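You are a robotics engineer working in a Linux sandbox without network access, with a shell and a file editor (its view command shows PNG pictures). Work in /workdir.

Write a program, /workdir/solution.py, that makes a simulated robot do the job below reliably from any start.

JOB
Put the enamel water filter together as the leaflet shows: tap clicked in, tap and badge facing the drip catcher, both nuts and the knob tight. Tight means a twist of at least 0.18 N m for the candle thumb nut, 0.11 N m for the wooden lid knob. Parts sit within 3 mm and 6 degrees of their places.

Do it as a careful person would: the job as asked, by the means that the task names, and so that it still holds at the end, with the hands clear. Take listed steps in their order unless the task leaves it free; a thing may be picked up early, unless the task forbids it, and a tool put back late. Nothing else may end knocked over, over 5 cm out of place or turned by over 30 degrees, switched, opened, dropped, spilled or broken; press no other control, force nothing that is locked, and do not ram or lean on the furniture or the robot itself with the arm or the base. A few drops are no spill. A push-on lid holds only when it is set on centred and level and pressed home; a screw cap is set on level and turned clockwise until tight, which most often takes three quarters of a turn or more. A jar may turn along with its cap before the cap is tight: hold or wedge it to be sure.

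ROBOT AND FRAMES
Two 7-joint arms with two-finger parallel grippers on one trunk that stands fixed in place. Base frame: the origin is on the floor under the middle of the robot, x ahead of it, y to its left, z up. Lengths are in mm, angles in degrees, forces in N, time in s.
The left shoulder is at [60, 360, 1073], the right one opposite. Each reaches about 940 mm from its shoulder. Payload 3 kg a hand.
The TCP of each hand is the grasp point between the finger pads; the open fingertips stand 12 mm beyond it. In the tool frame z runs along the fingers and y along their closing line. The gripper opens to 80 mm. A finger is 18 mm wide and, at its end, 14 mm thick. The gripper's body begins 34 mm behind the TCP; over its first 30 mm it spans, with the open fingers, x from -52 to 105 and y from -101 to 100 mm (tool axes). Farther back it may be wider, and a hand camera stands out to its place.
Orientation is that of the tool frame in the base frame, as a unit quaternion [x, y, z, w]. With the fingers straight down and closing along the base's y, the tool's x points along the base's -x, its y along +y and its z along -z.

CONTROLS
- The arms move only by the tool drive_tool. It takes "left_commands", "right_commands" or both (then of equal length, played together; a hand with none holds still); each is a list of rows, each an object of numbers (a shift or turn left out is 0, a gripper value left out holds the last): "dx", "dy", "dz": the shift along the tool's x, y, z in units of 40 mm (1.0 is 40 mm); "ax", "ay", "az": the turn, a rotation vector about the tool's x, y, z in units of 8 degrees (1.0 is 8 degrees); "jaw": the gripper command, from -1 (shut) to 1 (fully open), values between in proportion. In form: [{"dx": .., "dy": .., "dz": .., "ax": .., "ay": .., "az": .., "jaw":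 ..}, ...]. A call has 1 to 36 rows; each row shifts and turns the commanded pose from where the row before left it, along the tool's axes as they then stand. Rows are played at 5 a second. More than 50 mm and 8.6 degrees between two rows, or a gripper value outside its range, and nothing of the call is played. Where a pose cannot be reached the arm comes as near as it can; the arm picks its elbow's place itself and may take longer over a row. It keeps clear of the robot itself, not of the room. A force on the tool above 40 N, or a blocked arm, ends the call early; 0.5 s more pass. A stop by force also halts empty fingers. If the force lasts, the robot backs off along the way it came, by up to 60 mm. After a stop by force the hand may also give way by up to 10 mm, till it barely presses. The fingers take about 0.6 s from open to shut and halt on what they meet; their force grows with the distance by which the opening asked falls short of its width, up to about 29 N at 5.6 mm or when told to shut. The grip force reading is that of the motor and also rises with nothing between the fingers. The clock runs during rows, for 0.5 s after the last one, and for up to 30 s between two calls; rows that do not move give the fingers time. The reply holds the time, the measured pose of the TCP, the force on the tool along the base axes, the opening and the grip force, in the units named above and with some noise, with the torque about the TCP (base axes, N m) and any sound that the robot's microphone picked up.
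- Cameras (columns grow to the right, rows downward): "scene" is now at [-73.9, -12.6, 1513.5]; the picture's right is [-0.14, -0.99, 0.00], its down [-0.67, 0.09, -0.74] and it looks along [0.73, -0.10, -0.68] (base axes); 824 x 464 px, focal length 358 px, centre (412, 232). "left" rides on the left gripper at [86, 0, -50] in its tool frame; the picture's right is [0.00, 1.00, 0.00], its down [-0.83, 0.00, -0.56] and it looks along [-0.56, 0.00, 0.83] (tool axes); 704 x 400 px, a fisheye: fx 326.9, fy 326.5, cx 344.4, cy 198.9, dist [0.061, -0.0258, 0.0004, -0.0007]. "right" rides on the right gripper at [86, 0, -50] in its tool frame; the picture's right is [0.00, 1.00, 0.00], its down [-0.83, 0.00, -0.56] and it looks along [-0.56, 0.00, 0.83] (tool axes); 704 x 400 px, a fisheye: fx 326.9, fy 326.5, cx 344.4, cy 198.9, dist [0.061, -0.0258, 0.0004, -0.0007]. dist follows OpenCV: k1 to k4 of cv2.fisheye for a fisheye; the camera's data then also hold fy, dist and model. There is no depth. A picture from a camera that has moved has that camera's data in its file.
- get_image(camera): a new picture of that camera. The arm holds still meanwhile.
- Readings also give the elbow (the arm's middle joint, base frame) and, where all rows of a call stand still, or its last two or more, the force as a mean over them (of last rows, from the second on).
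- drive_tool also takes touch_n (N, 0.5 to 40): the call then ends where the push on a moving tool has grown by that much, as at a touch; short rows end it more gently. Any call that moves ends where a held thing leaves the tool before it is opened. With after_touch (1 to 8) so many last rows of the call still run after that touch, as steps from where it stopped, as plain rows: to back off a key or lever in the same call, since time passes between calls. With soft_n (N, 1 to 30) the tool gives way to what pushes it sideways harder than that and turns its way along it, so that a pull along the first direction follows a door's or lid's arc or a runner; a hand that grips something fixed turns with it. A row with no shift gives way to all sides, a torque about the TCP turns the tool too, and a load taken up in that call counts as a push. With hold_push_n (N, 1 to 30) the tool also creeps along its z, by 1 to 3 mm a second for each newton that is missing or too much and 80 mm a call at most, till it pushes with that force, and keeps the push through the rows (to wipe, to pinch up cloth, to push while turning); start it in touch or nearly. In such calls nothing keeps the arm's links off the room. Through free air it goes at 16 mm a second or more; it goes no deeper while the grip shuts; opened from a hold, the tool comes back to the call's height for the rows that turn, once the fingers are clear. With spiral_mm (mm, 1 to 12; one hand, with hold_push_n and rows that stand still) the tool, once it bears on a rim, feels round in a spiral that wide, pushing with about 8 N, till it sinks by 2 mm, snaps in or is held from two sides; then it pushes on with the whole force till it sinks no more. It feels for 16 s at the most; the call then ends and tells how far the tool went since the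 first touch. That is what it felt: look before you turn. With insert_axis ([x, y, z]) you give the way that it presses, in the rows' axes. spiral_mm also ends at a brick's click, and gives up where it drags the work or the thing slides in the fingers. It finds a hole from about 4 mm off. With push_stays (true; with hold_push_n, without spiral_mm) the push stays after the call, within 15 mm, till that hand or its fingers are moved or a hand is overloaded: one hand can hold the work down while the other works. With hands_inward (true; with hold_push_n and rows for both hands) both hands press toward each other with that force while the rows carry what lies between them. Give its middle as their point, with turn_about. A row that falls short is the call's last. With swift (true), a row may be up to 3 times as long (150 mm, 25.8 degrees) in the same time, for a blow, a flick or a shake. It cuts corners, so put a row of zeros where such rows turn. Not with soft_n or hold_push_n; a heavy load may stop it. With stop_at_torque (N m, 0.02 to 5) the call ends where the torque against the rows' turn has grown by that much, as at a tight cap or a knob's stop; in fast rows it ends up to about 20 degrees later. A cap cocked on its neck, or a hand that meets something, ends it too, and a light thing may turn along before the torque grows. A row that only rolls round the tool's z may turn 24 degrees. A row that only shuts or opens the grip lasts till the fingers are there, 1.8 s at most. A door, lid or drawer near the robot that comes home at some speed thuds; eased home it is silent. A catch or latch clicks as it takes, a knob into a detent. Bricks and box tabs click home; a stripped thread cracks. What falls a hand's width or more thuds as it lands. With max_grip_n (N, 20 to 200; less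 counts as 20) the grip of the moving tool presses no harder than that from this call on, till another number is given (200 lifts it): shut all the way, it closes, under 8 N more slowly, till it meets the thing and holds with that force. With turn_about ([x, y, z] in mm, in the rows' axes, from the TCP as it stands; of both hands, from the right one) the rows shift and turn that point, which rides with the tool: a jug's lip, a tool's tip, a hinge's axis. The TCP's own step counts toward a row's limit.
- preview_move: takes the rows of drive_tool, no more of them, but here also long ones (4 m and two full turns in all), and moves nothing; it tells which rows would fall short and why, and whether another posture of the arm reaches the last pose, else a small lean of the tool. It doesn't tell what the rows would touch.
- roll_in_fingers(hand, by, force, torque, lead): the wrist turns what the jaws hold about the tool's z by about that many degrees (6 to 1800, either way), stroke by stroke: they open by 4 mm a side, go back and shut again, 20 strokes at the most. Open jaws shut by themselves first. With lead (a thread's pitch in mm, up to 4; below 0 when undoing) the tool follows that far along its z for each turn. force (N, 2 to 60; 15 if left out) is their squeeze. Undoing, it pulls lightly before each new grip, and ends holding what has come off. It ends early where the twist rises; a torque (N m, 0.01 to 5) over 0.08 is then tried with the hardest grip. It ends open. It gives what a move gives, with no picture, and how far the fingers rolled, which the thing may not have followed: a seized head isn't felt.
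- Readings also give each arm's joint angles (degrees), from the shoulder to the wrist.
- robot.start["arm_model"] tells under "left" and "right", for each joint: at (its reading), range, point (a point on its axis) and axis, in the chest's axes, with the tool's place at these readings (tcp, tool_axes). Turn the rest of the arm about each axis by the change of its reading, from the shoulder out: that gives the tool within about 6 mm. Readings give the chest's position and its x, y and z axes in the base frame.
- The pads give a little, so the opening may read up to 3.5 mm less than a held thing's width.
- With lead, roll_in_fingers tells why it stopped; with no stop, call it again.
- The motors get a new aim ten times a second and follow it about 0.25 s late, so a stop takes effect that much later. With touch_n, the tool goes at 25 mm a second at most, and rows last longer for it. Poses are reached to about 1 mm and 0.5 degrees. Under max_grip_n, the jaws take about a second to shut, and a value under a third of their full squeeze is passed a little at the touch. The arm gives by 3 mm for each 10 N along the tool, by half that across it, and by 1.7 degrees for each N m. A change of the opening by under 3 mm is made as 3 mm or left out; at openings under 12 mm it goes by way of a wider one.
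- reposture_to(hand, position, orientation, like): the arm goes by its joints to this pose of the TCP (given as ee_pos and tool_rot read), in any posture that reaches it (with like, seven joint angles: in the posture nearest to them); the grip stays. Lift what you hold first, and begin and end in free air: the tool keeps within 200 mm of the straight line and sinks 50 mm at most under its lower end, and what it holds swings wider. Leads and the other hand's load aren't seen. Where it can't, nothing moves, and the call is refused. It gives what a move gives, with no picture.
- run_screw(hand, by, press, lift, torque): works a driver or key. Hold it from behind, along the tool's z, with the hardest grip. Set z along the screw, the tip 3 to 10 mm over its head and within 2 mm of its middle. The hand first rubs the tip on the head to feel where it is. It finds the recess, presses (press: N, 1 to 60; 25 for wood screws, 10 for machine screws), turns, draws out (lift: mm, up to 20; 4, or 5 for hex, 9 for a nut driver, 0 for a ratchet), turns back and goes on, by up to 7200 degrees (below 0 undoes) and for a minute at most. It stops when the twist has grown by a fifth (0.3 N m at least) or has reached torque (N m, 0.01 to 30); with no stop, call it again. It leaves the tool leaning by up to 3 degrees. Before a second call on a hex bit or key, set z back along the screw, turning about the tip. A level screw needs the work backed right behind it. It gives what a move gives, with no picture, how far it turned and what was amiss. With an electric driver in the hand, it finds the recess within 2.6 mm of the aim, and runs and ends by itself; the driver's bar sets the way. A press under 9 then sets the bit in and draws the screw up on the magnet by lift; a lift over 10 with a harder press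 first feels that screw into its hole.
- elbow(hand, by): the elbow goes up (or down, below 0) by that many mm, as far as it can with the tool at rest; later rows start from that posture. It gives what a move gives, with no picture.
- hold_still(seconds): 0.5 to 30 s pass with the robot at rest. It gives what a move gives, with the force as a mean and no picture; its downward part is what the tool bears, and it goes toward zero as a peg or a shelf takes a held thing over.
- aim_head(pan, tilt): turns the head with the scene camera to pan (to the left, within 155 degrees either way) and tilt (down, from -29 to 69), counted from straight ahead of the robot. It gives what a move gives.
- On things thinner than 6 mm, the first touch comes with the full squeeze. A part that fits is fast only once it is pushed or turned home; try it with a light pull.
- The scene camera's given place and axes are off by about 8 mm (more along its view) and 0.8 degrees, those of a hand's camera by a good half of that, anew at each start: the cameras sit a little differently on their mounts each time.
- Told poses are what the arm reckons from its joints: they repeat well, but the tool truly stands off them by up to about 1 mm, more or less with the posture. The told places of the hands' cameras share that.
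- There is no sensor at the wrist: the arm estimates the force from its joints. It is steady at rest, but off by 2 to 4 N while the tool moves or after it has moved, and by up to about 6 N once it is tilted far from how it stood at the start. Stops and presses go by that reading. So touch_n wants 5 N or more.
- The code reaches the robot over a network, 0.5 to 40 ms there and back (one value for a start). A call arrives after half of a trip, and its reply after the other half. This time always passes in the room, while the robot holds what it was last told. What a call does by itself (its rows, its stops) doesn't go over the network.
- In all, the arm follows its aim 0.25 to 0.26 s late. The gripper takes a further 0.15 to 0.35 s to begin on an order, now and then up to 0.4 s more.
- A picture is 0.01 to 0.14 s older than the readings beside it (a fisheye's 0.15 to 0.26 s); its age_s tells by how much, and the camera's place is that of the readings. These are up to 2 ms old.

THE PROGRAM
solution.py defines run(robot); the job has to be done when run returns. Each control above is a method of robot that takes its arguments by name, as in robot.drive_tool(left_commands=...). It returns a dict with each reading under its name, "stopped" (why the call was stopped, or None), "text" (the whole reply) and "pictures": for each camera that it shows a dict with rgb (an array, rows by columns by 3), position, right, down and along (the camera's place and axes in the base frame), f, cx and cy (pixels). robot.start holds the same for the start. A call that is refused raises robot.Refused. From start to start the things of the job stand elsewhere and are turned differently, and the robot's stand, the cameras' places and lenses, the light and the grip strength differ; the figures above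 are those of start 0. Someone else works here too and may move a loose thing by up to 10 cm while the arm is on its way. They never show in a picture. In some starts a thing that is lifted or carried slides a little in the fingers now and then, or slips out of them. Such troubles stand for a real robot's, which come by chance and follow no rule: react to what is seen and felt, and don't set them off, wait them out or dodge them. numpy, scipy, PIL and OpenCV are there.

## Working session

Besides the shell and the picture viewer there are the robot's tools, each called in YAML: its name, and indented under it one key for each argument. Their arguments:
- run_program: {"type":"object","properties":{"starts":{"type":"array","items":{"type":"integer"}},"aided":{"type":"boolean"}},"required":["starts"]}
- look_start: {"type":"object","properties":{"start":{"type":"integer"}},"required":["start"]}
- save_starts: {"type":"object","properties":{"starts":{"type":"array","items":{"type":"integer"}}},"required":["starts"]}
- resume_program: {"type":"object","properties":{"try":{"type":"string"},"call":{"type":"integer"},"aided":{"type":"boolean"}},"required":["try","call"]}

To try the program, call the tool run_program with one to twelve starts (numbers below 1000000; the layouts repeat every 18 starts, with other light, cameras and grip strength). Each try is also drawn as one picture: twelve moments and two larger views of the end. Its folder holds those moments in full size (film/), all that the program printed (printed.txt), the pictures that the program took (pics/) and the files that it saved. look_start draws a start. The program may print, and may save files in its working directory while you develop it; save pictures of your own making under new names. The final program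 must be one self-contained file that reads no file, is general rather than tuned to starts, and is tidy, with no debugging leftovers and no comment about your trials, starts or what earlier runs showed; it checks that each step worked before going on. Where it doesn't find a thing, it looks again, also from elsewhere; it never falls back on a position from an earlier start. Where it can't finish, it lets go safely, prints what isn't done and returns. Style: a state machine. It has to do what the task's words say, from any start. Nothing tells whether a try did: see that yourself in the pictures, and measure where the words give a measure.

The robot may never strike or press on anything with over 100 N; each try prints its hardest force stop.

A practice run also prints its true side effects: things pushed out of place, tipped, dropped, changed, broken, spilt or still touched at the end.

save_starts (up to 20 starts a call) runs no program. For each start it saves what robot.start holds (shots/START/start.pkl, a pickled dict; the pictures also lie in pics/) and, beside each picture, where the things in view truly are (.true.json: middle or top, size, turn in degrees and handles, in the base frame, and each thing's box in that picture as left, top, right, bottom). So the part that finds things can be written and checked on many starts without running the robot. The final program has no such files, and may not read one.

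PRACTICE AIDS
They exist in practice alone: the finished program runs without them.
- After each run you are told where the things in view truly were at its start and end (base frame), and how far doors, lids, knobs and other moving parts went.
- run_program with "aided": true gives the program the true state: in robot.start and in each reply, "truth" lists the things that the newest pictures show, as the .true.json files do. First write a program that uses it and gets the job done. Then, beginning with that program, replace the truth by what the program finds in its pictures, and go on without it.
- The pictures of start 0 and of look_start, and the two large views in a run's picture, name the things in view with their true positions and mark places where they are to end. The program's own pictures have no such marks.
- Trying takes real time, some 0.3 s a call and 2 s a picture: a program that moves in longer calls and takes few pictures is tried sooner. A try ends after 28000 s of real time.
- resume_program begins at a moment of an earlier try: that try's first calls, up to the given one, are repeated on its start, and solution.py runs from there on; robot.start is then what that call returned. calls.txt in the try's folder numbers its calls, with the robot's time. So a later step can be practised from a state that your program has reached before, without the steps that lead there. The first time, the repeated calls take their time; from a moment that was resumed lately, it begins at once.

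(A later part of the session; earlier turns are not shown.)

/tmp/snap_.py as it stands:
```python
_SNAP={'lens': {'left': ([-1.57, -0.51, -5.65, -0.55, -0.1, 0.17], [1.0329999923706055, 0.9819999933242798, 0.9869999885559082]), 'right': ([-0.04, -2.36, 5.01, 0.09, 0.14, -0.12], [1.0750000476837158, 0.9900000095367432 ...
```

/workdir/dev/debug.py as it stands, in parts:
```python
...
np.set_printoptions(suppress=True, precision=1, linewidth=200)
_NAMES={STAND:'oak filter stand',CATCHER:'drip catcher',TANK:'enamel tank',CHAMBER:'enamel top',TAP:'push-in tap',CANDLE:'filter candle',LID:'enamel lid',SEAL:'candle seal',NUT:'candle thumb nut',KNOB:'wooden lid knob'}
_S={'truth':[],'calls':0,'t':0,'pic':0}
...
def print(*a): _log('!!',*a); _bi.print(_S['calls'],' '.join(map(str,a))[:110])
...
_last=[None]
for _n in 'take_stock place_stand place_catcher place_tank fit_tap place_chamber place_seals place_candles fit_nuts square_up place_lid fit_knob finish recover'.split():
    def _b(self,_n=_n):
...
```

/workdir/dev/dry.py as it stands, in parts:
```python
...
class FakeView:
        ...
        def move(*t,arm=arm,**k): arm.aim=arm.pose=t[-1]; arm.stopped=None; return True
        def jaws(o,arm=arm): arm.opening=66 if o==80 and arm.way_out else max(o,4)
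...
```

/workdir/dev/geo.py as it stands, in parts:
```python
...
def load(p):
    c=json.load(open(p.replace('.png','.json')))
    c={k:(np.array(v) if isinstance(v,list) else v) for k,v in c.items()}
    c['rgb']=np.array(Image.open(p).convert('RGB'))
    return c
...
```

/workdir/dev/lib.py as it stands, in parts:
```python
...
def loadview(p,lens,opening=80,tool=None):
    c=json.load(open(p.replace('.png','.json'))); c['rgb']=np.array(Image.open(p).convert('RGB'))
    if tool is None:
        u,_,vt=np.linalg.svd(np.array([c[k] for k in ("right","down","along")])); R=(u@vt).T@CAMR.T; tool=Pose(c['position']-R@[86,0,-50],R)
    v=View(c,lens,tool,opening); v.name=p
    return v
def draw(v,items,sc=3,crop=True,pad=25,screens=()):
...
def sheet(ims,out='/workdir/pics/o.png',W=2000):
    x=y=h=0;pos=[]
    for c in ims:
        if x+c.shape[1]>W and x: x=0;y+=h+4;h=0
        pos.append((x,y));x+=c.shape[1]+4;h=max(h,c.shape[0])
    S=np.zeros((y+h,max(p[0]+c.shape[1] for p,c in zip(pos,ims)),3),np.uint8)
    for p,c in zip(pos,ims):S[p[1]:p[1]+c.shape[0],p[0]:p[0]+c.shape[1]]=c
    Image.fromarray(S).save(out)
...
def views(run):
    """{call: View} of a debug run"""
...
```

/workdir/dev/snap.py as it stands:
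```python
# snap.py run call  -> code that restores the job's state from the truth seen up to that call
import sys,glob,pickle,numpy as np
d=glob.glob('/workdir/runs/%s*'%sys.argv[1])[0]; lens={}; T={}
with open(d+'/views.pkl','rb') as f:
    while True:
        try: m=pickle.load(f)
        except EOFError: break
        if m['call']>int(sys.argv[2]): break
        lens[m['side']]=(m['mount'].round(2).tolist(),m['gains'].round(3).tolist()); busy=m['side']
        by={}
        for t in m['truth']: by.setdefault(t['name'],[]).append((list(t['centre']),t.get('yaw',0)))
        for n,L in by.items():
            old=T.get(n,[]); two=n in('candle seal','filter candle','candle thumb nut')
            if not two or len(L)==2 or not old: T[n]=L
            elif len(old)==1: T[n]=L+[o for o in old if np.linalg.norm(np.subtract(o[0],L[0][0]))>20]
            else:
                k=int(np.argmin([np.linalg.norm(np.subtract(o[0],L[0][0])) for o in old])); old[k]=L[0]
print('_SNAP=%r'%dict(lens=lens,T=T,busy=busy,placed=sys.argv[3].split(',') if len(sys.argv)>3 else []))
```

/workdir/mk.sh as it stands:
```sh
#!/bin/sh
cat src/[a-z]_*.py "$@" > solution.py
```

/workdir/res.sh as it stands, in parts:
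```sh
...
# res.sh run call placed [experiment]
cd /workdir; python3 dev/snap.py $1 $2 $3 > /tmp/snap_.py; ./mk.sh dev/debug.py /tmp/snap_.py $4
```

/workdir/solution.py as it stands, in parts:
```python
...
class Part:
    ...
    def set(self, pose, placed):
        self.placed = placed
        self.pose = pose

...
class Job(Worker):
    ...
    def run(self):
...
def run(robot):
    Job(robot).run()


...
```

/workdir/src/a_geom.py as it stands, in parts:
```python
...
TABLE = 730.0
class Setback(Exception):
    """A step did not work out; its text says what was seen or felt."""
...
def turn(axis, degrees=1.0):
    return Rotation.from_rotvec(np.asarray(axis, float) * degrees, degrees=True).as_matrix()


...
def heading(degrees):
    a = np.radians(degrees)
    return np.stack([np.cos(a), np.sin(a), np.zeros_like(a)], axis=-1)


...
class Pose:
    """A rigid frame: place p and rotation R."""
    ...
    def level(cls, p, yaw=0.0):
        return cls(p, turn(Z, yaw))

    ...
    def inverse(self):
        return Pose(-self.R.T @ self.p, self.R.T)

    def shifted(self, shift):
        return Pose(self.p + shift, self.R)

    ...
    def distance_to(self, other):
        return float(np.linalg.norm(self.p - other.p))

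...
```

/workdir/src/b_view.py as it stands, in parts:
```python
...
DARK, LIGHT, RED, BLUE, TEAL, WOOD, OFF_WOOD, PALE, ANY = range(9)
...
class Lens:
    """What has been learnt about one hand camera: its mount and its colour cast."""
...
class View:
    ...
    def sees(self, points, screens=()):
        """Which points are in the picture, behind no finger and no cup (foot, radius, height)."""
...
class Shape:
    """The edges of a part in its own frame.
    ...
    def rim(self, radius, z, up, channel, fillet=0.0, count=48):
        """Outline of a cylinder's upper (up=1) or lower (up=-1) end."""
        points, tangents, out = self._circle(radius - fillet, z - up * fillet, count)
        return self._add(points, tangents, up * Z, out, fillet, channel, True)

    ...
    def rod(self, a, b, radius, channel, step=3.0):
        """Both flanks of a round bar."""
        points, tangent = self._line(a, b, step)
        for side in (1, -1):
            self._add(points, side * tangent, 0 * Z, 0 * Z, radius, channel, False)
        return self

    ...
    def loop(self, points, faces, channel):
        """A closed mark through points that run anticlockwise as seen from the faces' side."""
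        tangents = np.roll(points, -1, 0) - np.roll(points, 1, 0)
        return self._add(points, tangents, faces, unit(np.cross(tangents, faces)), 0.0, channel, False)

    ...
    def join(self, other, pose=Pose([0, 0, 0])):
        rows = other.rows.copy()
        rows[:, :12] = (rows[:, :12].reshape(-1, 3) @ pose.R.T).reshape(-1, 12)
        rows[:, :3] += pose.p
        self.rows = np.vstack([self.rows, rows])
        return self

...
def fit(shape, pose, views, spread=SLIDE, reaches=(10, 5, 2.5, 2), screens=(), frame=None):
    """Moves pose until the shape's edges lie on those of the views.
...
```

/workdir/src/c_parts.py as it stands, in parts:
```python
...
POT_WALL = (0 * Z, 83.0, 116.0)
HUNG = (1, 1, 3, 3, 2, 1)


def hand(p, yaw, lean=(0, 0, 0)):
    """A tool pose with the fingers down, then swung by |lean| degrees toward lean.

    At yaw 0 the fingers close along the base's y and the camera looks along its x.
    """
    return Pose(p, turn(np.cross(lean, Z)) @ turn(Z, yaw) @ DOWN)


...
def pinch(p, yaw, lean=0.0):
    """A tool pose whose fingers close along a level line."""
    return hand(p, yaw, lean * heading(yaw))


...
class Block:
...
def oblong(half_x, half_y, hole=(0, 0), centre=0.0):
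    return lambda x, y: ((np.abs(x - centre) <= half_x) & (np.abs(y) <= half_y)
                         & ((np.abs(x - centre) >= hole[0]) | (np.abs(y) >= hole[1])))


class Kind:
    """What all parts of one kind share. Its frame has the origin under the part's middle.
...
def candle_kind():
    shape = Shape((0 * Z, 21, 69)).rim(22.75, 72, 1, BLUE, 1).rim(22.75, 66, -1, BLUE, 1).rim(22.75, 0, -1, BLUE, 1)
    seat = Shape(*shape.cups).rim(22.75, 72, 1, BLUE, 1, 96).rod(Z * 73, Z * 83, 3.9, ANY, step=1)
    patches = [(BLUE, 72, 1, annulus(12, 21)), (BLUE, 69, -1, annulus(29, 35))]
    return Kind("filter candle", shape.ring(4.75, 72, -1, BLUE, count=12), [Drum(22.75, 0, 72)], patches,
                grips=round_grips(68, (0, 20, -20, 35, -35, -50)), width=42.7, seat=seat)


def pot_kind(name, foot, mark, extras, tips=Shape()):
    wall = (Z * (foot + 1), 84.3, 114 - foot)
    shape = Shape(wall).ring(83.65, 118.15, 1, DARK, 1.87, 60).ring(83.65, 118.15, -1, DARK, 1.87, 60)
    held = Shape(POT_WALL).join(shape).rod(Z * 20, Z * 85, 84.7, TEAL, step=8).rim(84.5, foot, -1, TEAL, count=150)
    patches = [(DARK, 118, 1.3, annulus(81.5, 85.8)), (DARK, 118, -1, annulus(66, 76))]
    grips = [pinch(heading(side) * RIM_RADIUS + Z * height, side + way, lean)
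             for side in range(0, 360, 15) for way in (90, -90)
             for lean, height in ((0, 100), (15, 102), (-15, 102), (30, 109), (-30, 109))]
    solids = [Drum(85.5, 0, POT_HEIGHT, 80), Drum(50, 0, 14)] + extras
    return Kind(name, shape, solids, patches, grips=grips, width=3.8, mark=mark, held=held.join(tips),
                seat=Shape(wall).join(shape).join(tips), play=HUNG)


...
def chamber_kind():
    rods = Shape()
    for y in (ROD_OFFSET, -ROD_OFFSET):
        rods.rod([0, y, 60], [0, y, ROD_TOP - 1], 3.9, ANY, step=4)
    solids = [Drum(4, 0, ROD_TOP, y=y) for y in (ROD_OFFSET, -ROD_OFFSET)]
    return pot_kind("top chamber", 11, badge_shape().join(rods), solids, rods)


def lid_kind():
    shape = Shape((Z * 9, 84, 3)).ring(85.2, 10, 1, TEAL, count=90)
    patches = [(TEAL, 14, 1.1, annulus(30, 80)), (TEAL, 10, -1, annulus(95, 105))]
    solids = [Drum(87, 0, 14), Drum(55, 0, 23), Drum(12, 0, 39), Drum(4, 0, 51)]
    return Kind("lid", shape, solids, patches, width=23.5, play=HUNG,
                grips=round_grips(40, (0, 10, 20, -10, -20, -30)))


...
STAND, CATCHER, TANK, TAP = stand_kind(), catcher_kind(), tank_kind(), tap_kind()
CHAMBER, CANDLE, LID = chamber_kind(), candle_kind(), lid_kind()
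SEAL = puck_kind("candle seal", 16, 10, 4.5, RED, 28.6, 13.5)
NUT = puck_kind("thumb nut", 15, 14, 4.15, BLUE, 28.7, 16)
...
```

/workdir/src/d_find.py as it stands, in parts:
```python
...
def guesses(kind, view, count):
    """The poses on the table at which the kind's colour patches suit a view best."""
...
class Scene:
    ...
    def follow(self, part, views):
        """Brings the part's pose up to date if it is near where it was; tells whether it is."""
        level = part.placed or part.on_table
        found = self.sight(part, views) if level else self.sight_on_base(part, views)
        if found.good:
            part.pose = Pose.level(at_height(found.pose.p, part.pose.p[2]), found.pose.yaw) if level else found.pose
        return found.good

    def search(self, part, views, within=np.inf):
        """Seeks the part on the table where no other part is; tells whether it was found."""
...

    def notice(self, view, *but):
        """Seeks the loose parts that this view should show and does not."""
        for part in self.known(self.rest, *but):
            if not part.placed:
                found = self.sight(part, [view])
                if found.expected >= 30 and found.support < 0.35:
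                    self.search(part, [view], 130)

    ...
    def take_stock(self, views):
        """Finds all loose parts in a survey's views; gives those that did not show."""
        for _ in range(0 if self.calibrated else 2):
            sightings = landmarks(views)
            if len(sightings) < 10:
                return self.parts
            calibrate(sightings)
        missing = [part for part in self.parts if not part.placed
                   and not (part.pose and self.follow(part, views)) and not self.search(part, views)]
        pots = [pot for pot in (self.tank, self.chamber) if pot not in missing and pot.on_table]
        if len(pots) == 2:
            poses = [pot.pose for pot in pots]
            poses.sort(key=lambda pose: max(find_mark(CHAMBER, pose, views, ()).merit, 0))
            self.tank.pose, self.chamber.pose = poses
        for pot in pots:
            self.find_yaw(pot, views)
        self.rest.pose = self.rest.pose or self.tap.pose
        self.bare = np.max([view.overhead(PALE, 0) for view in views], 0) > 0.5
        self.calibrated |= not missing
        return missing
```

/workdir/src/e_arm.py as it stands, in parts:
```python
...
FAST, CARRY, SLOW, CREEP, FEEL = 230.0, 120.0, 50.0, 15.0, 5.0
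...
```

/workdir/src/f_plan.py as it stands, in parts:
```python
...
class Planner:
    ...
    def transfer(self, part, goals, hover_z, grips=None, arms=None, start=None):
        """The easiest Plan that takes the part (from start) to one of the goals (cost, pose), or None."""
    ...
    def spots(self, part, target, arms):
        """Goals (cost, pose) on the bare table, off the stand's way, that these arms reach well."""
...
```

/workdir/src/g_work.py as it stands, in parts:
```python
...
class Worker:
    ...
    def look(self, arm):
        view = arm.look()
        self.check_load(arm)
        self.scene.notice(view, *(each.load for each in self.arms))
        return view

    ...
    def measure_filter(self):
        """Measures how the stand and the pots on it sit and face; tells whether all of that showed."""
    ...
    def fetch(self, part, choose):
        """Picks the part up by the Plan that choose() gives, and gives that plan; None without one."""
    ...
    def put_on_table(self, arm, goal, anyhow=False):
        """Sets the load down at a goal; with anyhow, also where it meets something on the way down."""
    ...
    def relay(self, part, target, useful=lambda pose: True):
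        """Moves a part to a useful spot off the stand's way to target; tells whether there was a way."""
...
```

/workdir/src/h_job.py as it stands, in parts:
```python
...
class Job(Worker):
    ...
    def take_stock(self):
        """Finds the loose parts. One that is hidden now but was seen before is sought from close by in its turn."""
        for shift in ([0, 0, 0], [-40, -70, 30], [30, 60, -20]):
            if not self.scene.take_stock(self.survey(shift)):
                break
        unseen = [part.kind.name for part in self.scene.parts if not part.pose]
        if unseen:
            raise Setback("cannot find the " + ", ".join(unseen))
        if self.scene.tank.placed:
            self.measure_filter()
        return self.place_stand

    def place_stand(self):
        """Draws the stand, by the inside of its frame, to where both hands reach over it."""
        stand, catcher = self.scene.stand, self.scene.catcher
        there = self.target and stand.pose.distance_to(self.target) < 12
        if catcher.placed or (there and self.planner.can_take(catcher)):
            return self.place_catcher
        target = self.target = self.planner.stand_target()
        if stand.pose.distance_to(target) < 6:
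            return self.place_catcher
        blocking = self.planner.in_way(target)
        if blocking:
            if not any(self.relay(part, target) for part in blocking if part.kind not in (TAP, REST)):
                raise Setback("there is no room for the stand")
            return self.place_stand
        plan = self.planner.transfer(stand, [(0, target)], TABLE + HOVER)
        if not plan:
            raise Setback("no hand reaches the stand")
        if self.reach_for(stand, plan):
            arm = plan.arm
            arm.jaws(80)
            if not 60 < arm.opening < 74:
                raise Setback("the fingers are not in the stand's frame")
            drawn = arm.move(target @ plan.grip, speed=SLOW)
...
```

View /workdir/pics/o.png

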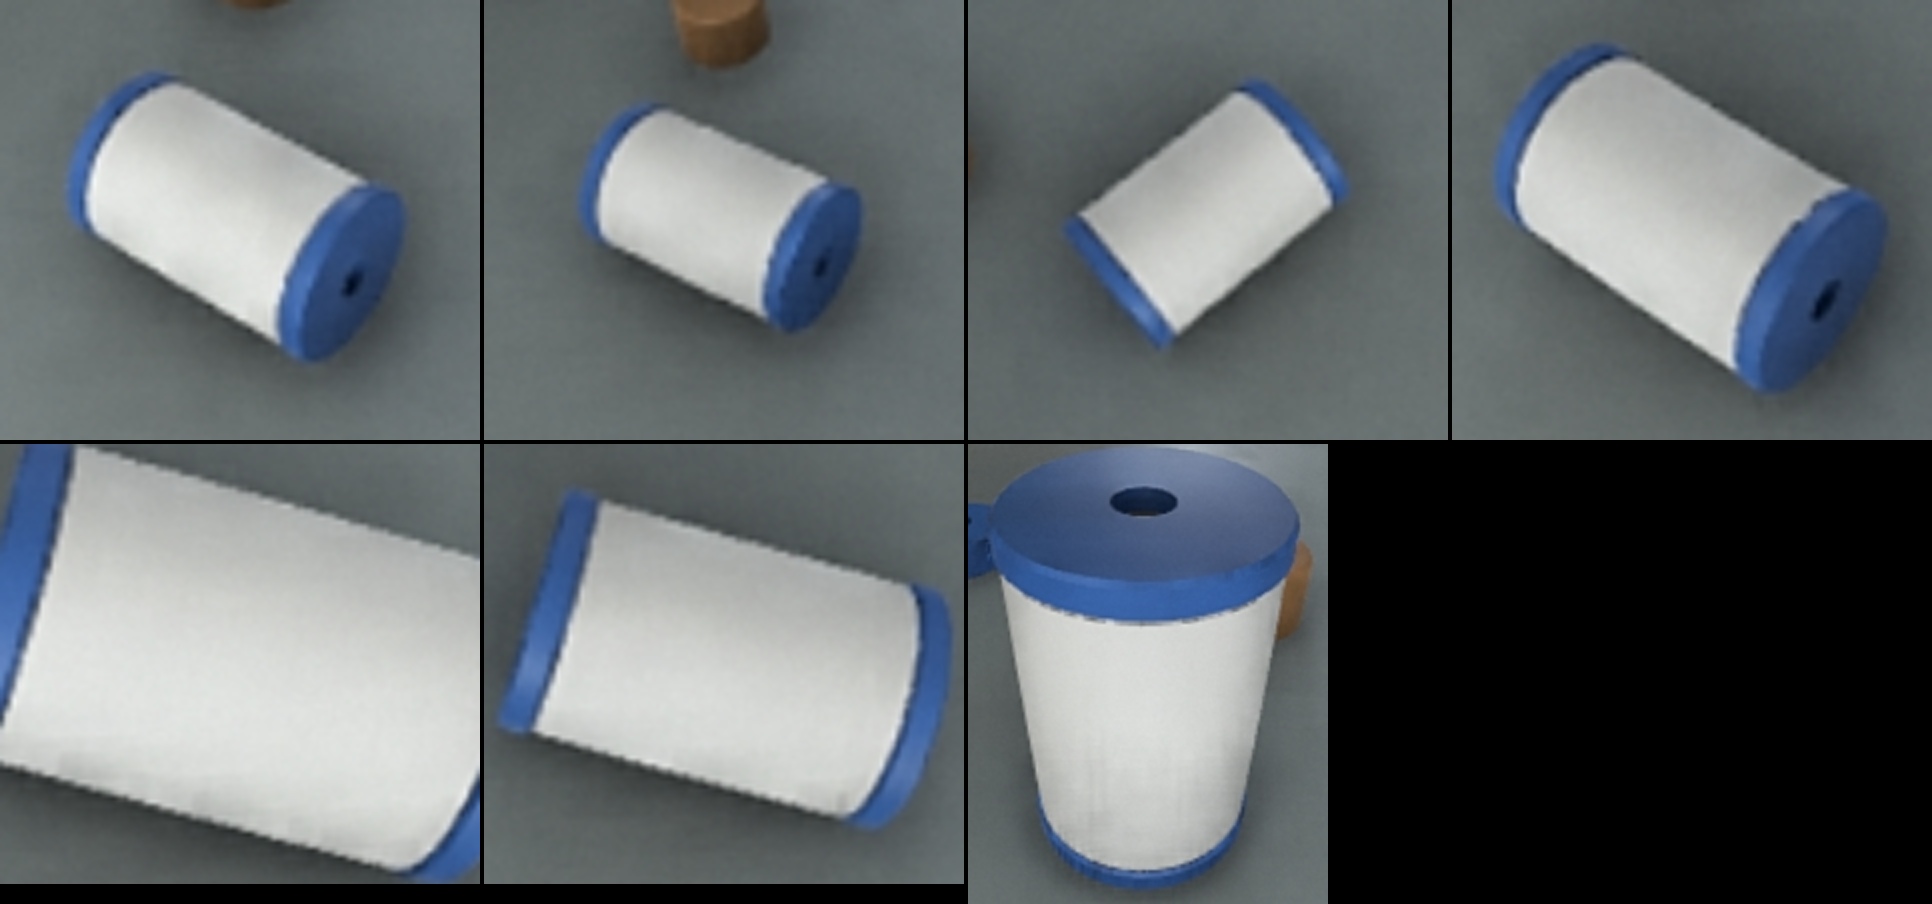

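```bash
cd /workdir; python3 - <<'E'
import sys; sys.path.insert(0,'/workdir/dev'); from sub import sub
sub('src/c_parts.py','''def pot_kind(name''','''def fallen_candle_kind():
    """A candle that lies on its side, with its upper end toward x."""
    out = heading(np.arange(0, 360, 10))
    edges = Shape().rim(22.75, 72, 1, BLUE, 1).rim(22.75, 0, -1, BLUE, 1).rod(Z * 9, Z * 63, 21.7, LIGHT)
    edges.loop(out * 22.5 + Z * 66.5, out, BLUE).loop(out[::-1] * 22.5 + Z * 5.5, out[::-1], BLUE)
    patches = [(BLUE, 32, 1.5, oblong(39, 18, (28, 30))), (BLUE, 32, -1.5, oblong(20, 20))]
    grips = [pinch([x, 0, 21], yaw, lean) for x in (22, -22) for yaw in (0, 180) for lean in (0, 30, -40, -48, -56)]
    return Kind("fallen candle", Shape().join(edges, LAID), [Block([-36, -22, 0], [36, 22, 43])], patches,
                range(0, 180, 10), grips, 42.7)


def pot_kind(name''')
sub('src/c_parts.py','''HUNG = (1, 1, 3, 3, 2, 1)
''','''HUNG = (1, 1, 3, 3, 2, 1)
LAID = Pose([-36, 0, 21], turn(Y, 90))
''')
sub('src/c_parts.py','''CHAMBER, CANDLE, LID = chamber_kind(), candle_kind(), lid_kind()
''','''CHAMBER, CANDLE, FALLEN_CANDLE, LID = chamber_kind(), candle_kind(), fallen_candle_kind(), lid_kind()
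''')
sub('src/d_find.py','''    def notice(self, view, *but):''','''    def search_tipped(self, part, views):
        """Seeks a candle that stood as one that has fallen away from its foot, and the other way round."""
        kind, last = part.kind, part.pose
        if last and part in self.candles:
            part.kind = FALLEN_CANDLE if kind is CANDLE else CANDLE
            if self.search(part, views):
                part.pose @= Pose.level(0 * Z, 180 * (part.pose.inverse()(last.p)[0] > 0))
                return True
            part.kind = kind
        return False

    def notice(self, view, *but):''')
sub('src/d_find.py','''        missing = [part for part in self.parts if not part.placed
                   and not (part.pose and self.follow(part, views)) and not self.search(part, views)]
''','''        missing = [part for part in self.parts if not part.placed and not (part.pose and self.follow(part, views))
                   and not self.search(part, views) and not self.search_tipped(part, views)]
''')
sub('src/h_job.py','''            self.measure_filter()
        return self.place_stand
''','''            self.measure_filter()
        return self.stand_up

    def stand_up(self):
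        """Takes a fallen candle with the hand leaning along it and swings it upright, if need be on its head."""
        candle = next((each for each in self.scene.candles if each.kind is FALLEN_CANDLE), None)
        if not candle:
            return self.place_stand
        stand, ends = self.scene.stand.pose, (LAID, Pose.level(0 * Z, 180) @ LAID)

        def choose():
            goals = [(cost + 6 * (end is not LAID), pose @ end.inverse())
                     for cost, pose in self.planner.spots(candle, stand, self.arms) for end in ends]
            return self.planner.transfer(candle, goals, TABLE + 70)

        plan = self.fetch(candle, choose)
        if plan:
            arm, end = plan.arm, min(ends, key=lambda each: (plan.goal @ each).tilt)
            arm.hold = arm.first_hold = arm.hold @ end
            candle.kind = CANDLE
            self.put_on_table(arm, plan.goal @ end)
        elif not self.relay(candle, stand):
            raise Setback("no hand can take the fallen candle")
        return self.stand_up
''')
sub('dev/debug.py',"CANDLE:'filter candle',","CANDLE:'filter candle',FALLEN_CANDLE:'filter candle',")
sub('dev/debug.py',"'take_stock place_stand","'take_stock stand_up place_stand")
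E
cd dev; cat > t108.py <<'E'
from lib import *
V=views('057_start102'); ims=[]
p=Pose.level([639,-392,730],-48)
for c in V.calls:
    if not 471<c<570: continue
    v=V[c]
    if v.sees(p.p[None]+Z*20)[0]:
        G=list(guesses(FALLEN_CANDLE,v,4))
        F=[fit(FALLEN_CANDLE.shape,g,[v],FALLEN_CANDLE.spread,(10,5,3,2)) for g in G]
        f=fit(FALLEN_CANDLE.shape,p,[v],(10,10,1.5,0,0,10),(6,3,2))
        print(c,round(v.pose.distance_to(p)),'true %d/%d'%(f.hits,f.expected),f.pose.p-p.p,'%.0f'%f.pose.yaw,'|',['%d/%d %.0f'%(x.hits,x.expected,x.pose.distance_to(p)) for x in F])
        if len(ims)<8: ims.append(draw(v,[(FALLEN_CANDLE.shape,f.pose)],sc=3 if v.pose.distance_to(p)>200 else 2,pad=10))
sheet(ims)
E
python3 t108.py; cat ../res.sh
```

```text
483 727 true 84/99 [ 2.54 -2.46  0.06] -47 | ['29/116 245', '9/67 70', '84/99 4', '17/116 359']
488 448 true 114/114 [ 0.94  0.27 -0.45] -48 | ['16/116 200', '18/116 241', '23/116 253', '38/116 270']
491 345 true 113/114 [ 0.34  0.69 -0.19] -48 | ['113/114 1', '21/95 198', '113/114 1', '32/114 66']
494 471 true 112/116 [ 0.29 -0.19 -0.27] -48 | ['112/116 0', '112/116 0', '34/116 66', '19/116 885']
505 697 true 99/114 [ 2.55 -2.92  0.26] -48 | ['12/117 80', '97/114 4', '21/116 432', '2/73 441']
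510 509 true 114/114 [ 1.09 -0.04 -0.2 ] -48 | ['24/116 199', '26/116 250', '27/114 266', '26/116 198']
514 408 true 113/114 [ 0.65  0.57 -0.11] -48 | ['113/114 1', '113/114 1', '32/114 66', '20/116 136']
517 436 true 112/114 [-0.63 -0.54  0.02] -48 | ['112/114 1', '112/114 1', '32/114 67', '32/114 67']
520 485 true 113/116 [ 0.25 -0.18 -0.08] -48 | ['113/116 0', '34/116 66', '19/114 890', '18/114 874']
536 409 true 115/116 [ 1.09 -0.11 -1.2 ] -48 | ['16/114 201', '113/116 1', '14/116 248', '22/116 256']
539 306 true 113/116 [ 0.32  0.91 -0.2 ] -48 | ['22/115 196', '113/116 1', '19/114 195', '113/116 1']
542 473 true 114/116 [ 0.11 -0.37 -0.11] -48 | ['114/116 0', '33/116 66', '33/116 66', '9/116 835']
546 598 true 112/116 [-0.08 -1.    0.12] -48 | ['113/116 1', '14/114 565', '19/114 550', '12/116 541']
549 583 true 104/114 [-0.   -0.29  0.43] -48 | ['11/116 246', '0/114 108', '13/116 46', '3/116 75']
553 201 true 99/114 [ 0.66  0.23 -0.74] -48 | ['97/114 0', '18/87 183', '11/116 122', '6/115 138']
556 265 true 106/114 [ 0.49  0.3  -0.79] -48 | ['19/114 197', '21/114 199', '101/114 0', '26/114 259']
559 331 true 114/116 [ 0.47  0.14 -0.98] -48 | ['21/116 200', '113/116 0', '21/116 246', '40/114 262']
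#!/bin/sh
# res.sh run call placed [experiment]
cd /workdir; python3 dev/snap.py $1 $2 $3 > /tmp/snap_.py; ./mk.sh dev/debug.py /tmp/snap_.py $4
```

View /workdir/pics/o.png

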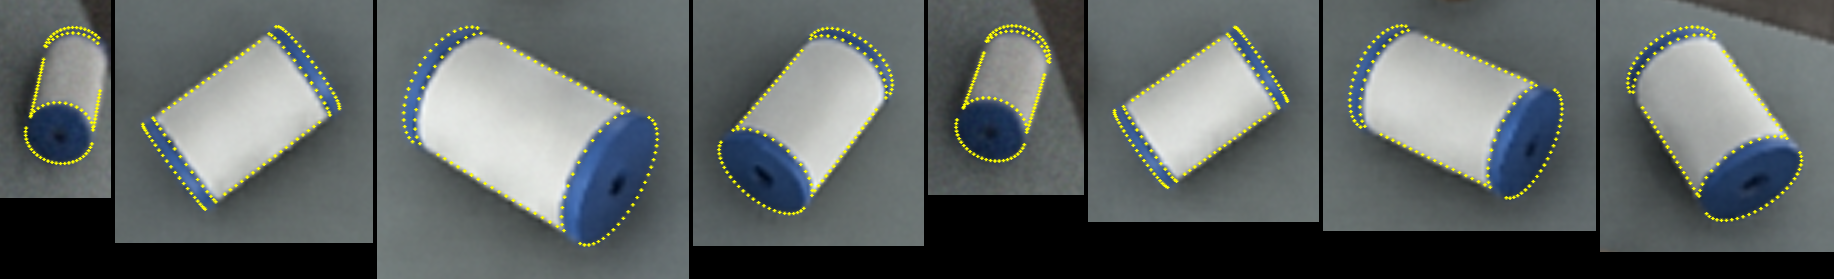

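```bash
cd /workdir; cat > dev/x9.py <<'E'


def experiment(job):
    job.scene.candles[1].set(Pose.level([594.4,-344.7,TABLE]),False)
    job.__dict__.pop('take_stock'); job.place_lid=job.finish; job.fit_nuts=job.finish
    job.run()
E
./res.sh 057_start102 472 -c0 dev/x9.py; python3 -m py_compile solution.py
```

```text
(no output)
```

resume_program:
  try: "057_start102"
  call: 472
  aided: true

```text
start 102: the program ran to its end; ended at 921 s after 89 calls; force stops 0; side effects: none; picture: runs/058_start102/film.png
truly, at the start (base frame, mm): oak filter stand middle [775.0, 77.0, 767.0], turned -92.0 degrees; drip catcher middle [672.0, 333.0, 741.0], turned -71.0 degrees; enamel tank middle [839.0, 308.0, 790.0], turned -71.0 degrees; enamel top chamber middle [914.0, -175.0, 790.0], turned 27.0 degrees; candle seal middle [662.0, -77.0, 735.0], turned -28.0 degrees; filter candle middle [595.0, -345.0, 766.0], turned -76.0 degrees; candle seal middle [780.0, -349.0, 735.0], turned -176.0 degrees; filter candle middle [715.0, -144.0, 766.0], turned -140.0 degrees; enamel lid middle [770.0, 559.0, 755.0], turned 103.0 degrees; push-in tap middle [614.0, 437.0, 772.0], turned -55.0 degrees; candle thumb nut middle [593.0, -58.0, 737.0], turned 168.0 degrees; candle thumb nut middle [596.0, -121.0, 737.0], turned 144.0 degrees; wooden lid knob middle [660.0, -297.0, 741.0], turned 63.0 degrees; tap rest middle [608.0, 432.0, 742.0], turned -55.0 degrees
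truly, at the end (base frame, mm): oak filter stand middle [663.0, 16.0, 767.0], turned -94.0 degrees; drip catcher middle [559.0, 24.0, 755.0], turned 86.0 degrees; enamel tank middle [706.0, 13.0, 856.0], turned -94.0 degrees; enamel top chamber middle [706.0, 14.0, 966.0], turned -93.0 degrees; filter candle middle [704.0, -26.0, 966.0], turned 17.0 degrees; filter candle middle [710.0, 53.0, 966.0], turned 140.0 degrees; enamel lid middle [770.0, 559.0, 755.0], turned 103.0 degrees; push-in tap middle [588.0, 22.0, 837.0], turned -94.0 degrees; candle thumb nut middle [597.0, -222.0, 737.0], turned 108.0 degrees; candle thumb nut middle [596.0, -121.0, 737.0], turned 144.0 degrees; wooden lid knob middle [660.0, -297.0, 741.0], turned 63.0 degrees; tap rest middle [608.0, 432.0, 742.0], turned -55.0 degrees
88 The water filter is put together.
```

```bash
cd /workdir; cut -c1-170 runs/058_start102/log.txt | grep -v 'see stand\|turn ' | head -40; cd dev; cat > t109.py <<'E'
from lib import *
P=sorted(glob.glob('/workdir/runs/058_start102/pics/*.png'),key=lambda p:int(os.path.basename(p).split('_')[0]))
print([os.path.basename(p) for p in P][-14:])
sheet([cv2.resize(np.array(Image.open(p).convert('RGB'))[::-1,::-1],None,fx=.68,fy=.68) for p in P[-10:-6]])
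E
python3 t109.py
```

```text
   0    0 == take_stock
  23  806   stock missing []
  30  814     see top chamber 108/114 [706.   13.8 906.1]  err [-0.  -0.2  0.1] yaw -0.4
  30  814 == stand_up
  30  814   plan fallen candle 8.6 right [ 654. -408.  751.] yaw -48 lean 48 -> [ 776. -384.  788.] yaw -18 lean 42
  35  823     see fallen candle 80/110 [ 639.4 -392.   730.2]  err [ 0.4 -0.   0.7] yaw -0.3 tilt 90
  39  829     see fallen candle 55/71 [ 640.3 -392.6  731.4]  err [ 1.3 -0.6  1.9] yaw -0.3 tilt 90
  48  841     hold filter candle True 21/21 [-5.4 -0.1 -6.2] [-0.1  7.2  0.3] err [-0.4 -0.1  0.7]
  50  849    lowered to 0.3 above [ 776.2 -384.5  790.1] F [ 0.4  3.4 -2.2] open 44.9
  54  854     see filter candle 65/68 [ 776.3 -384.6  730. ]  err [0.3 0.4 0. ]
  54  854 == place_stand
  54  854 == place_catcher
  54  854 == place_tank
  54  854 == fit_tap
  54  854 == place_chamber
  54  854 == place_seals
  54  854 == place_candles
  54  854   plan filter candle 4.3 right [ 776. -385.  798.] yaw -3 lean 0 -> [704. -25. 998.] yaw 87 lean 0
  59  859     see filter candle 80/81 [ 776.2 -384.8  729.9]  err [ 0.2  0.2 -0.1]
  63  866     see filter candle 73/74 [ 776.3 -384.5  730. ]  err [ 0.3  0.5 -0. ]
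  72  882     hold filter candle True 59/63 [ 0.  -0.1  0.9] [-0.1  0.3 -0.2] err [ 0.   0.5 -0.4]
  72  882     see top chamber 92/98 [705.9  13.5 905.7]  err [-0.1 -0.5 -0.3] yaw 0.0
  78  887     hold filter candle True 62/63 [-0.1 -0.   0.9] [-0.1  0.1 -0.2] err [-0.4 -0.3 -0.2]
  78  887     see top chamber 77/85 [705.9  13.5 905.8]  err [-0.1 -0.5 -0.2] yaw 0.1
  82  909    lowered to 0.1 above [704.1 -25.2 998.8] F [-1.   1.3 -1.1] open 42.9
  87  918     see filter candle 70/81 [704.5 -25.9 929. ] tilt 0.2 err [ 0.6  0.1 -1. ]
  87  918    confirm filter candle True
  87  918 == finish
  88  921 !! The water filter is put together.
  88  921 end; cpu 7 s
['539_right.png', '542_right.png', '545_right.png', '549_right.png', '552_right.png', '557_right.png', '562_right.png', '571_right.png', '577_right.png', '582_right.png', '586_right.png', '596_right.png', '602_right.png', '612_right.png']
```

View /workdir/pics/o.png

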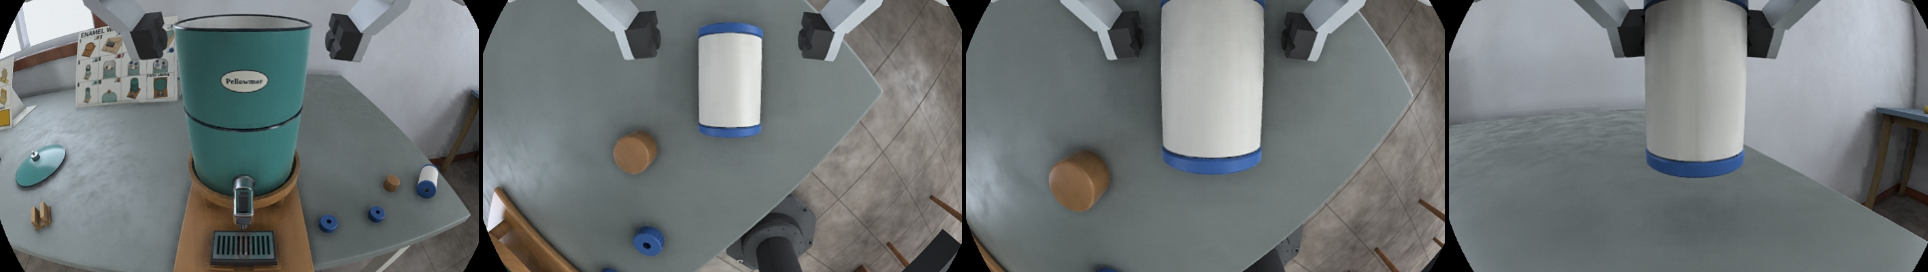

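```bash
cd /workdir; for r in 127 129 132 133; do grep -m1 '== fit_tap' runs/057_start$r/log.txt; done; cat > dev/x10.py <<'E'


def experiment(job):
    sc=job.scene; tap=sc.tap
    plan=job.fetch(tap,lambda:job.planner.transfer(tap,[(0,sc.tank.pose@tap.place.shifted(-X*36))],sc.tank.pose.p[2]))
    arm=plan.arm; src=tap.source
    arm.move(arm.aim.shifted(_SHIFT),speed=SLOW)
    arm.jaws(34); arm.load=None; arm.jaws(80)
    for d,yaw in (([0,0,150],0),([-20,60,130],-60)):
        arm.move(hand(src.p+d,yaw)); arm.look()
    _bi.print([ (t['name'],t['centre'],t['yaw'],t['tilt']) for t in _S['truth'] if 'tap' in t['name']])
E
(cat dev/x10.py; echo '_SHIFT=np.array([0,0,0.])') > /tmp/x.py; ./res.sh 057_start127 $(grep -m1 '== fit_tap' runs/057_start127/log.txt | awk '{print $1}') -tank /tmp/x.py
```

```text
 164  275 == fit_tap
 120  205 == fit_tap
 151  247 == fit_tap
 143  242 == fit_tap
```

```bash
cd /workdir/dev; cat > t110.py <<'E'
from lib import *
A=views('057_start102'); VS=[A[553],A[556]]
import pickle
M=[]
with open('/workdir/runs/058_start102/views.pkl','rb') as f:
    while True:
        try: M.append(pickle.load(f))
        except EOFError: break
P=sorted(glob.glob('/workdir/runs/058_start102/pics/*.png'),key=lambda p:int(os.path.basename(p).split('_')[0]))[-len(M):]
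for m,p in zip(M,P):
    if m['call'] in (35,39):
        l=Lens(); l.mount,l.gains=m['mount'],m['gains']; VS.append(loadview(p,l,m['opening'],Pose(m['p'],m['R'])))
out=heading(np.arange(0,360,10)); p=Pose.level([639,-392,730],-48); R=[]
for rb in (21,21.4,21.7,22,22.3):
  for h in (4.5,5,5.5,6):
    for rc in (22.5,22.75):
        e=Shape().rim(22.75,72,1,BLUE,1).rim(22.75,0,-1,BLUE,1).rod(Z*9,Z*63,rb,LIGHT).loop(out*rc+Z*(72-h),out,BLUE).loop(out[::-1]*rc+Z*h,out[::-1],BLUE)
        F=[fit(Shape().join(e,LAID),p,[v],(10,10,1.5,0,0,10),(16,8,3,2)) for v in VS]
        R.append((round(sum(f.support for f in F),2),rb,h,rc,[(f.hits,f.expected) for f in F]))
for r in sorted(R)[::-1][:5]: print(r)
E
python3 t110.py
```

```text
(3.89, 21.7, 6, 22.5, [(112, 114), (113, 114), (107, 110), (67, 71)])
(3.85, 22, 6, 22.5, [(112, 114), (113, 114), (107, 110), (66, 73)])
(3.81, 22.3, 6, 22.5, [(114, 114), (114, 114), (110, 110), (60, 74)])
(3.78, 21.7, 6, 22.75, [(109, 114), (112, 114), (102, 110), (64, 70)])
(3.73, 22.3, 6, 22.75, [(112, 114), (112, 114), (107, 110), (59, 74)])
```

```bash
cd /workdir; sed -i 's/Z \* 66.5, out, BLUE/Z * 66, out, BLUE/; s/Z \* 5.5, out\[::-1\]/Z * 6, out[::-1]/' src/c_parts.py; grep -c 'Z \* 66, out' src/c_parts.py; ./res.sh 057_start127 164 -tank /tmp/x.py
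```

```text
1
```

resume_program:
  try: "057_start127"
  call: 164
  aided: true

```text
start 127: the program ran to its end; ended at 302 s after 20 calls; force stops 0; side effects: none; picture: runs/059_start127/film.png
truly, at the start (base frame, mm): oak filter stand middle [769.0, 41.0, 767.0], turned -87.0 degrees; drip catcher middle [574.0, 310.0, 741.0], turned -89.0 degrees; enamel tank middle [818.0, 308.0, 790.0], turned -106.0 degrees; enamel top chamber middle [833.0, -172.0, 790.0], turned -92.0 degrees; candle seal middle [583.0, -61.0, 735.0], turned 13.0 degrees; filter candle middle [738.0, -372.0, 766.0], turned -11.0 degrees; candle seal middle [674.0, -234.0, 735.0], turned -14.0 degrees; filter candle middle [627.0, -134.0, 766.0], turned -55.0 degrees; enamel lid middle [745.0, 581.0, 755.0], turned 152.0 degrees; push-in tap middle [615.0, 412.0, 772.0], turned -104.0 degrees; candle thumb nut middle [585.0, 23.0, 737.0], turned -75.0 degrees; candle thumb nut middle [635.0, -373.0, 737.0], turned 100.0 degrees; wooden lid knob middle [866.0, -330.0, 741.0], turned 96.0 degrees; tap rest middle [607.0, 414.0, 742.0], turned -104.0 degrees
truly, at the end (base frame, mm): oak filter stand middle [662.0, 21.0, 767.0], turned -84.0 degrees; drip catcher middle [559.0, 10.0, 755.0], turned -84.0 degrees; enamel tank middle [705.0, 26.0, 856.0], turned -82.0 degrees; enamel top chamber middle [833.0, -172.0, 790.0], turned -92.0 degrees; candle seal middle [595.0, -474.0, 735.0], turned 71.0 degrees; filter candle middle [738.0, -372.0, 766.0], turned -11.0 degrees; candle seal middle [674.0, -234.0, 735.0], turned -14.0 degrees; filter candle middle [627.0, -134.0, 766.0], turned -55.0 degrees; enamel lid middle [745.0, 581.0, 755.0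], turned 152.0 degrees; push-in tap middle [615.0, 411.0, 772.0], turned -104.0 degrees; candle thumb nut middle [578.0, -240.0, 737.0], turned -60.0 degrees; candle thumb nut middle [635.0, -373.0, 737.0], turned 100.0 degrees; wooden lid knob middle [866.0, -330.0, 741.0], turned 96.0 degrees; tap rest middle [607.0, 414.0, 742.0], turned -104.0 degrees; bean packet middle [728.0, 790.0, 750.0], turned -6.0 degrees
[('push-in tap', [615.0, 411.0, 772.0], -104.0, 90), ('tap rest', [607.0, 414.0, 742.0], -104.0, 0)]
```

```bash
cd /workdir; sed -i 's/arm.move(hand(src.p+d,yaw))/arm.move(hand(src.p+_SHIFT*[1,1,0]+d,yaw))/' dev/x10.py; (cat dev/x10.py; echo '_SHIFT=np.array([25,-70,40.])') > /tmp/x.py; ./res.sh 057_start127 164 -tank /tmp/x.py
```

```text
(no output)
```

resume_program:
  try: "057_start127"
  call: 164
  aided: true

```text
start 127: the program ran to its end; ended at 305 s after 22 calls; force stops 0; side effects: none; picture: runs/060_start127/film.png
truly, at the start (base frame, mm): oak filter stand middle [769.0, 41.0, 767.0], turned -87.0 degrees; drip catcher middle [574.0, 310.0, 741.0], turned -89.0 degrees; enamel tank middle [818.0, 308.0, 790.0], turned -106.0 degrees; enamel top chamber middle [833.0, -172.0, 790.0], turned -92.0 degrees; candle seal middle [583.0, -61.0, 735.0], turned 13.0 degrees; filter candle middle [738.0, -372.0, 766.0], turned -11.0 degrees; candle seal middle [674.0, -234.0, 735.0], turned -14.0 degrees; filter candle middle [627.0, -134.0, 766.0], turned -55.0 degrees; enamel lid middle [745.0, 581.0, 755.0], turned 152.0 degrees; push-in tap middle [615.0, 412.0, 772.0], turned -104.0 degrees; candle thumb nut middle [585.0, 23.0, 737.0], turned -75.0 degrees; candle thumb nut middle [635.0, -373.0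, 737.0], turned 100.0 degrees; wooden lid knob middle [866.0, -330.0, 741.0], turned 96.0 degrees; tap rest middle [607.0, 414.0, 742.0], turned -104.0 degrees
truly, at the end (base frame, mm): oak filter stand middle [662.0, 21.0, 767.0], turned -84.0 degrees; drip catcher middle [559.0, 10.0, 755.0], turned -84.0 degrees; enamel tank middle [705.0, 26.0, 856.0], turned -82.0 degrees; enamel top chamber middle [833.0, -172.0, 790.0], turned -92.0 degrees; candle seal middle [595.0, -474.0, 735.0], turned 71.0 degrees; filter candle middle [738.0, -372.0, 766.0], turned -11.0 degrees; candle seal middle [674.0, -234.0, 735.0], turned -14.0 degrees; filter candle middle [627.0, -134.0, 766.0], turned -55.0 degrees; enamel lid middle [745.0, 581.0, 755.0], turned 152.0 degrees; push-in tap middle [700.0, 330.0, 747.0], turned -105.0 degrees; candle thumb nut middle [578.0, -240.0, 737.0], turned -60.0 degrees; candle thumb nut middle [635.0, -373.0, 737.0], turned 100.0 degrees; wooden lid knob middle [866.0, -330.0, 741.0], turned 96.0 degrees; tap rest middle [607.0, 414.0, 742.0], turned -104.0 degrees; bean packet middle [728.0, 790.0, 750.0], turned -6.0 degrees
[('push-in tap', [700.0, 330.0, 747.0], -105.0, 52), ('tap rest', [607.0, 414.0, 742.0], -104.0, 0)]
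```

```bash
cd /workdir/dev; cat > last.py <<'E'
from lib import *
d=sorted(glob.glob('/workdir/runs/%s*'%sys.argv[1]))[0]; n=int(sys.argv[2]); s=float(sys.argv[3]) if len(sys.argv)>3 else 1
P=sorted(glob.glob(d+'/pics/*.png'),key=lambda p:int(os.path.basename(p).split('_')[0]))
sheet([cv2.resize(np.array(Image.open(p).convert('RGB'))[::-1,::-1],None,fx=s,fy=s,interpolation=cv2.INTER_CUBIC) for p in P[-n:]])
E
python3 last.py 060 2 1.3
```

```text
(no output)
```

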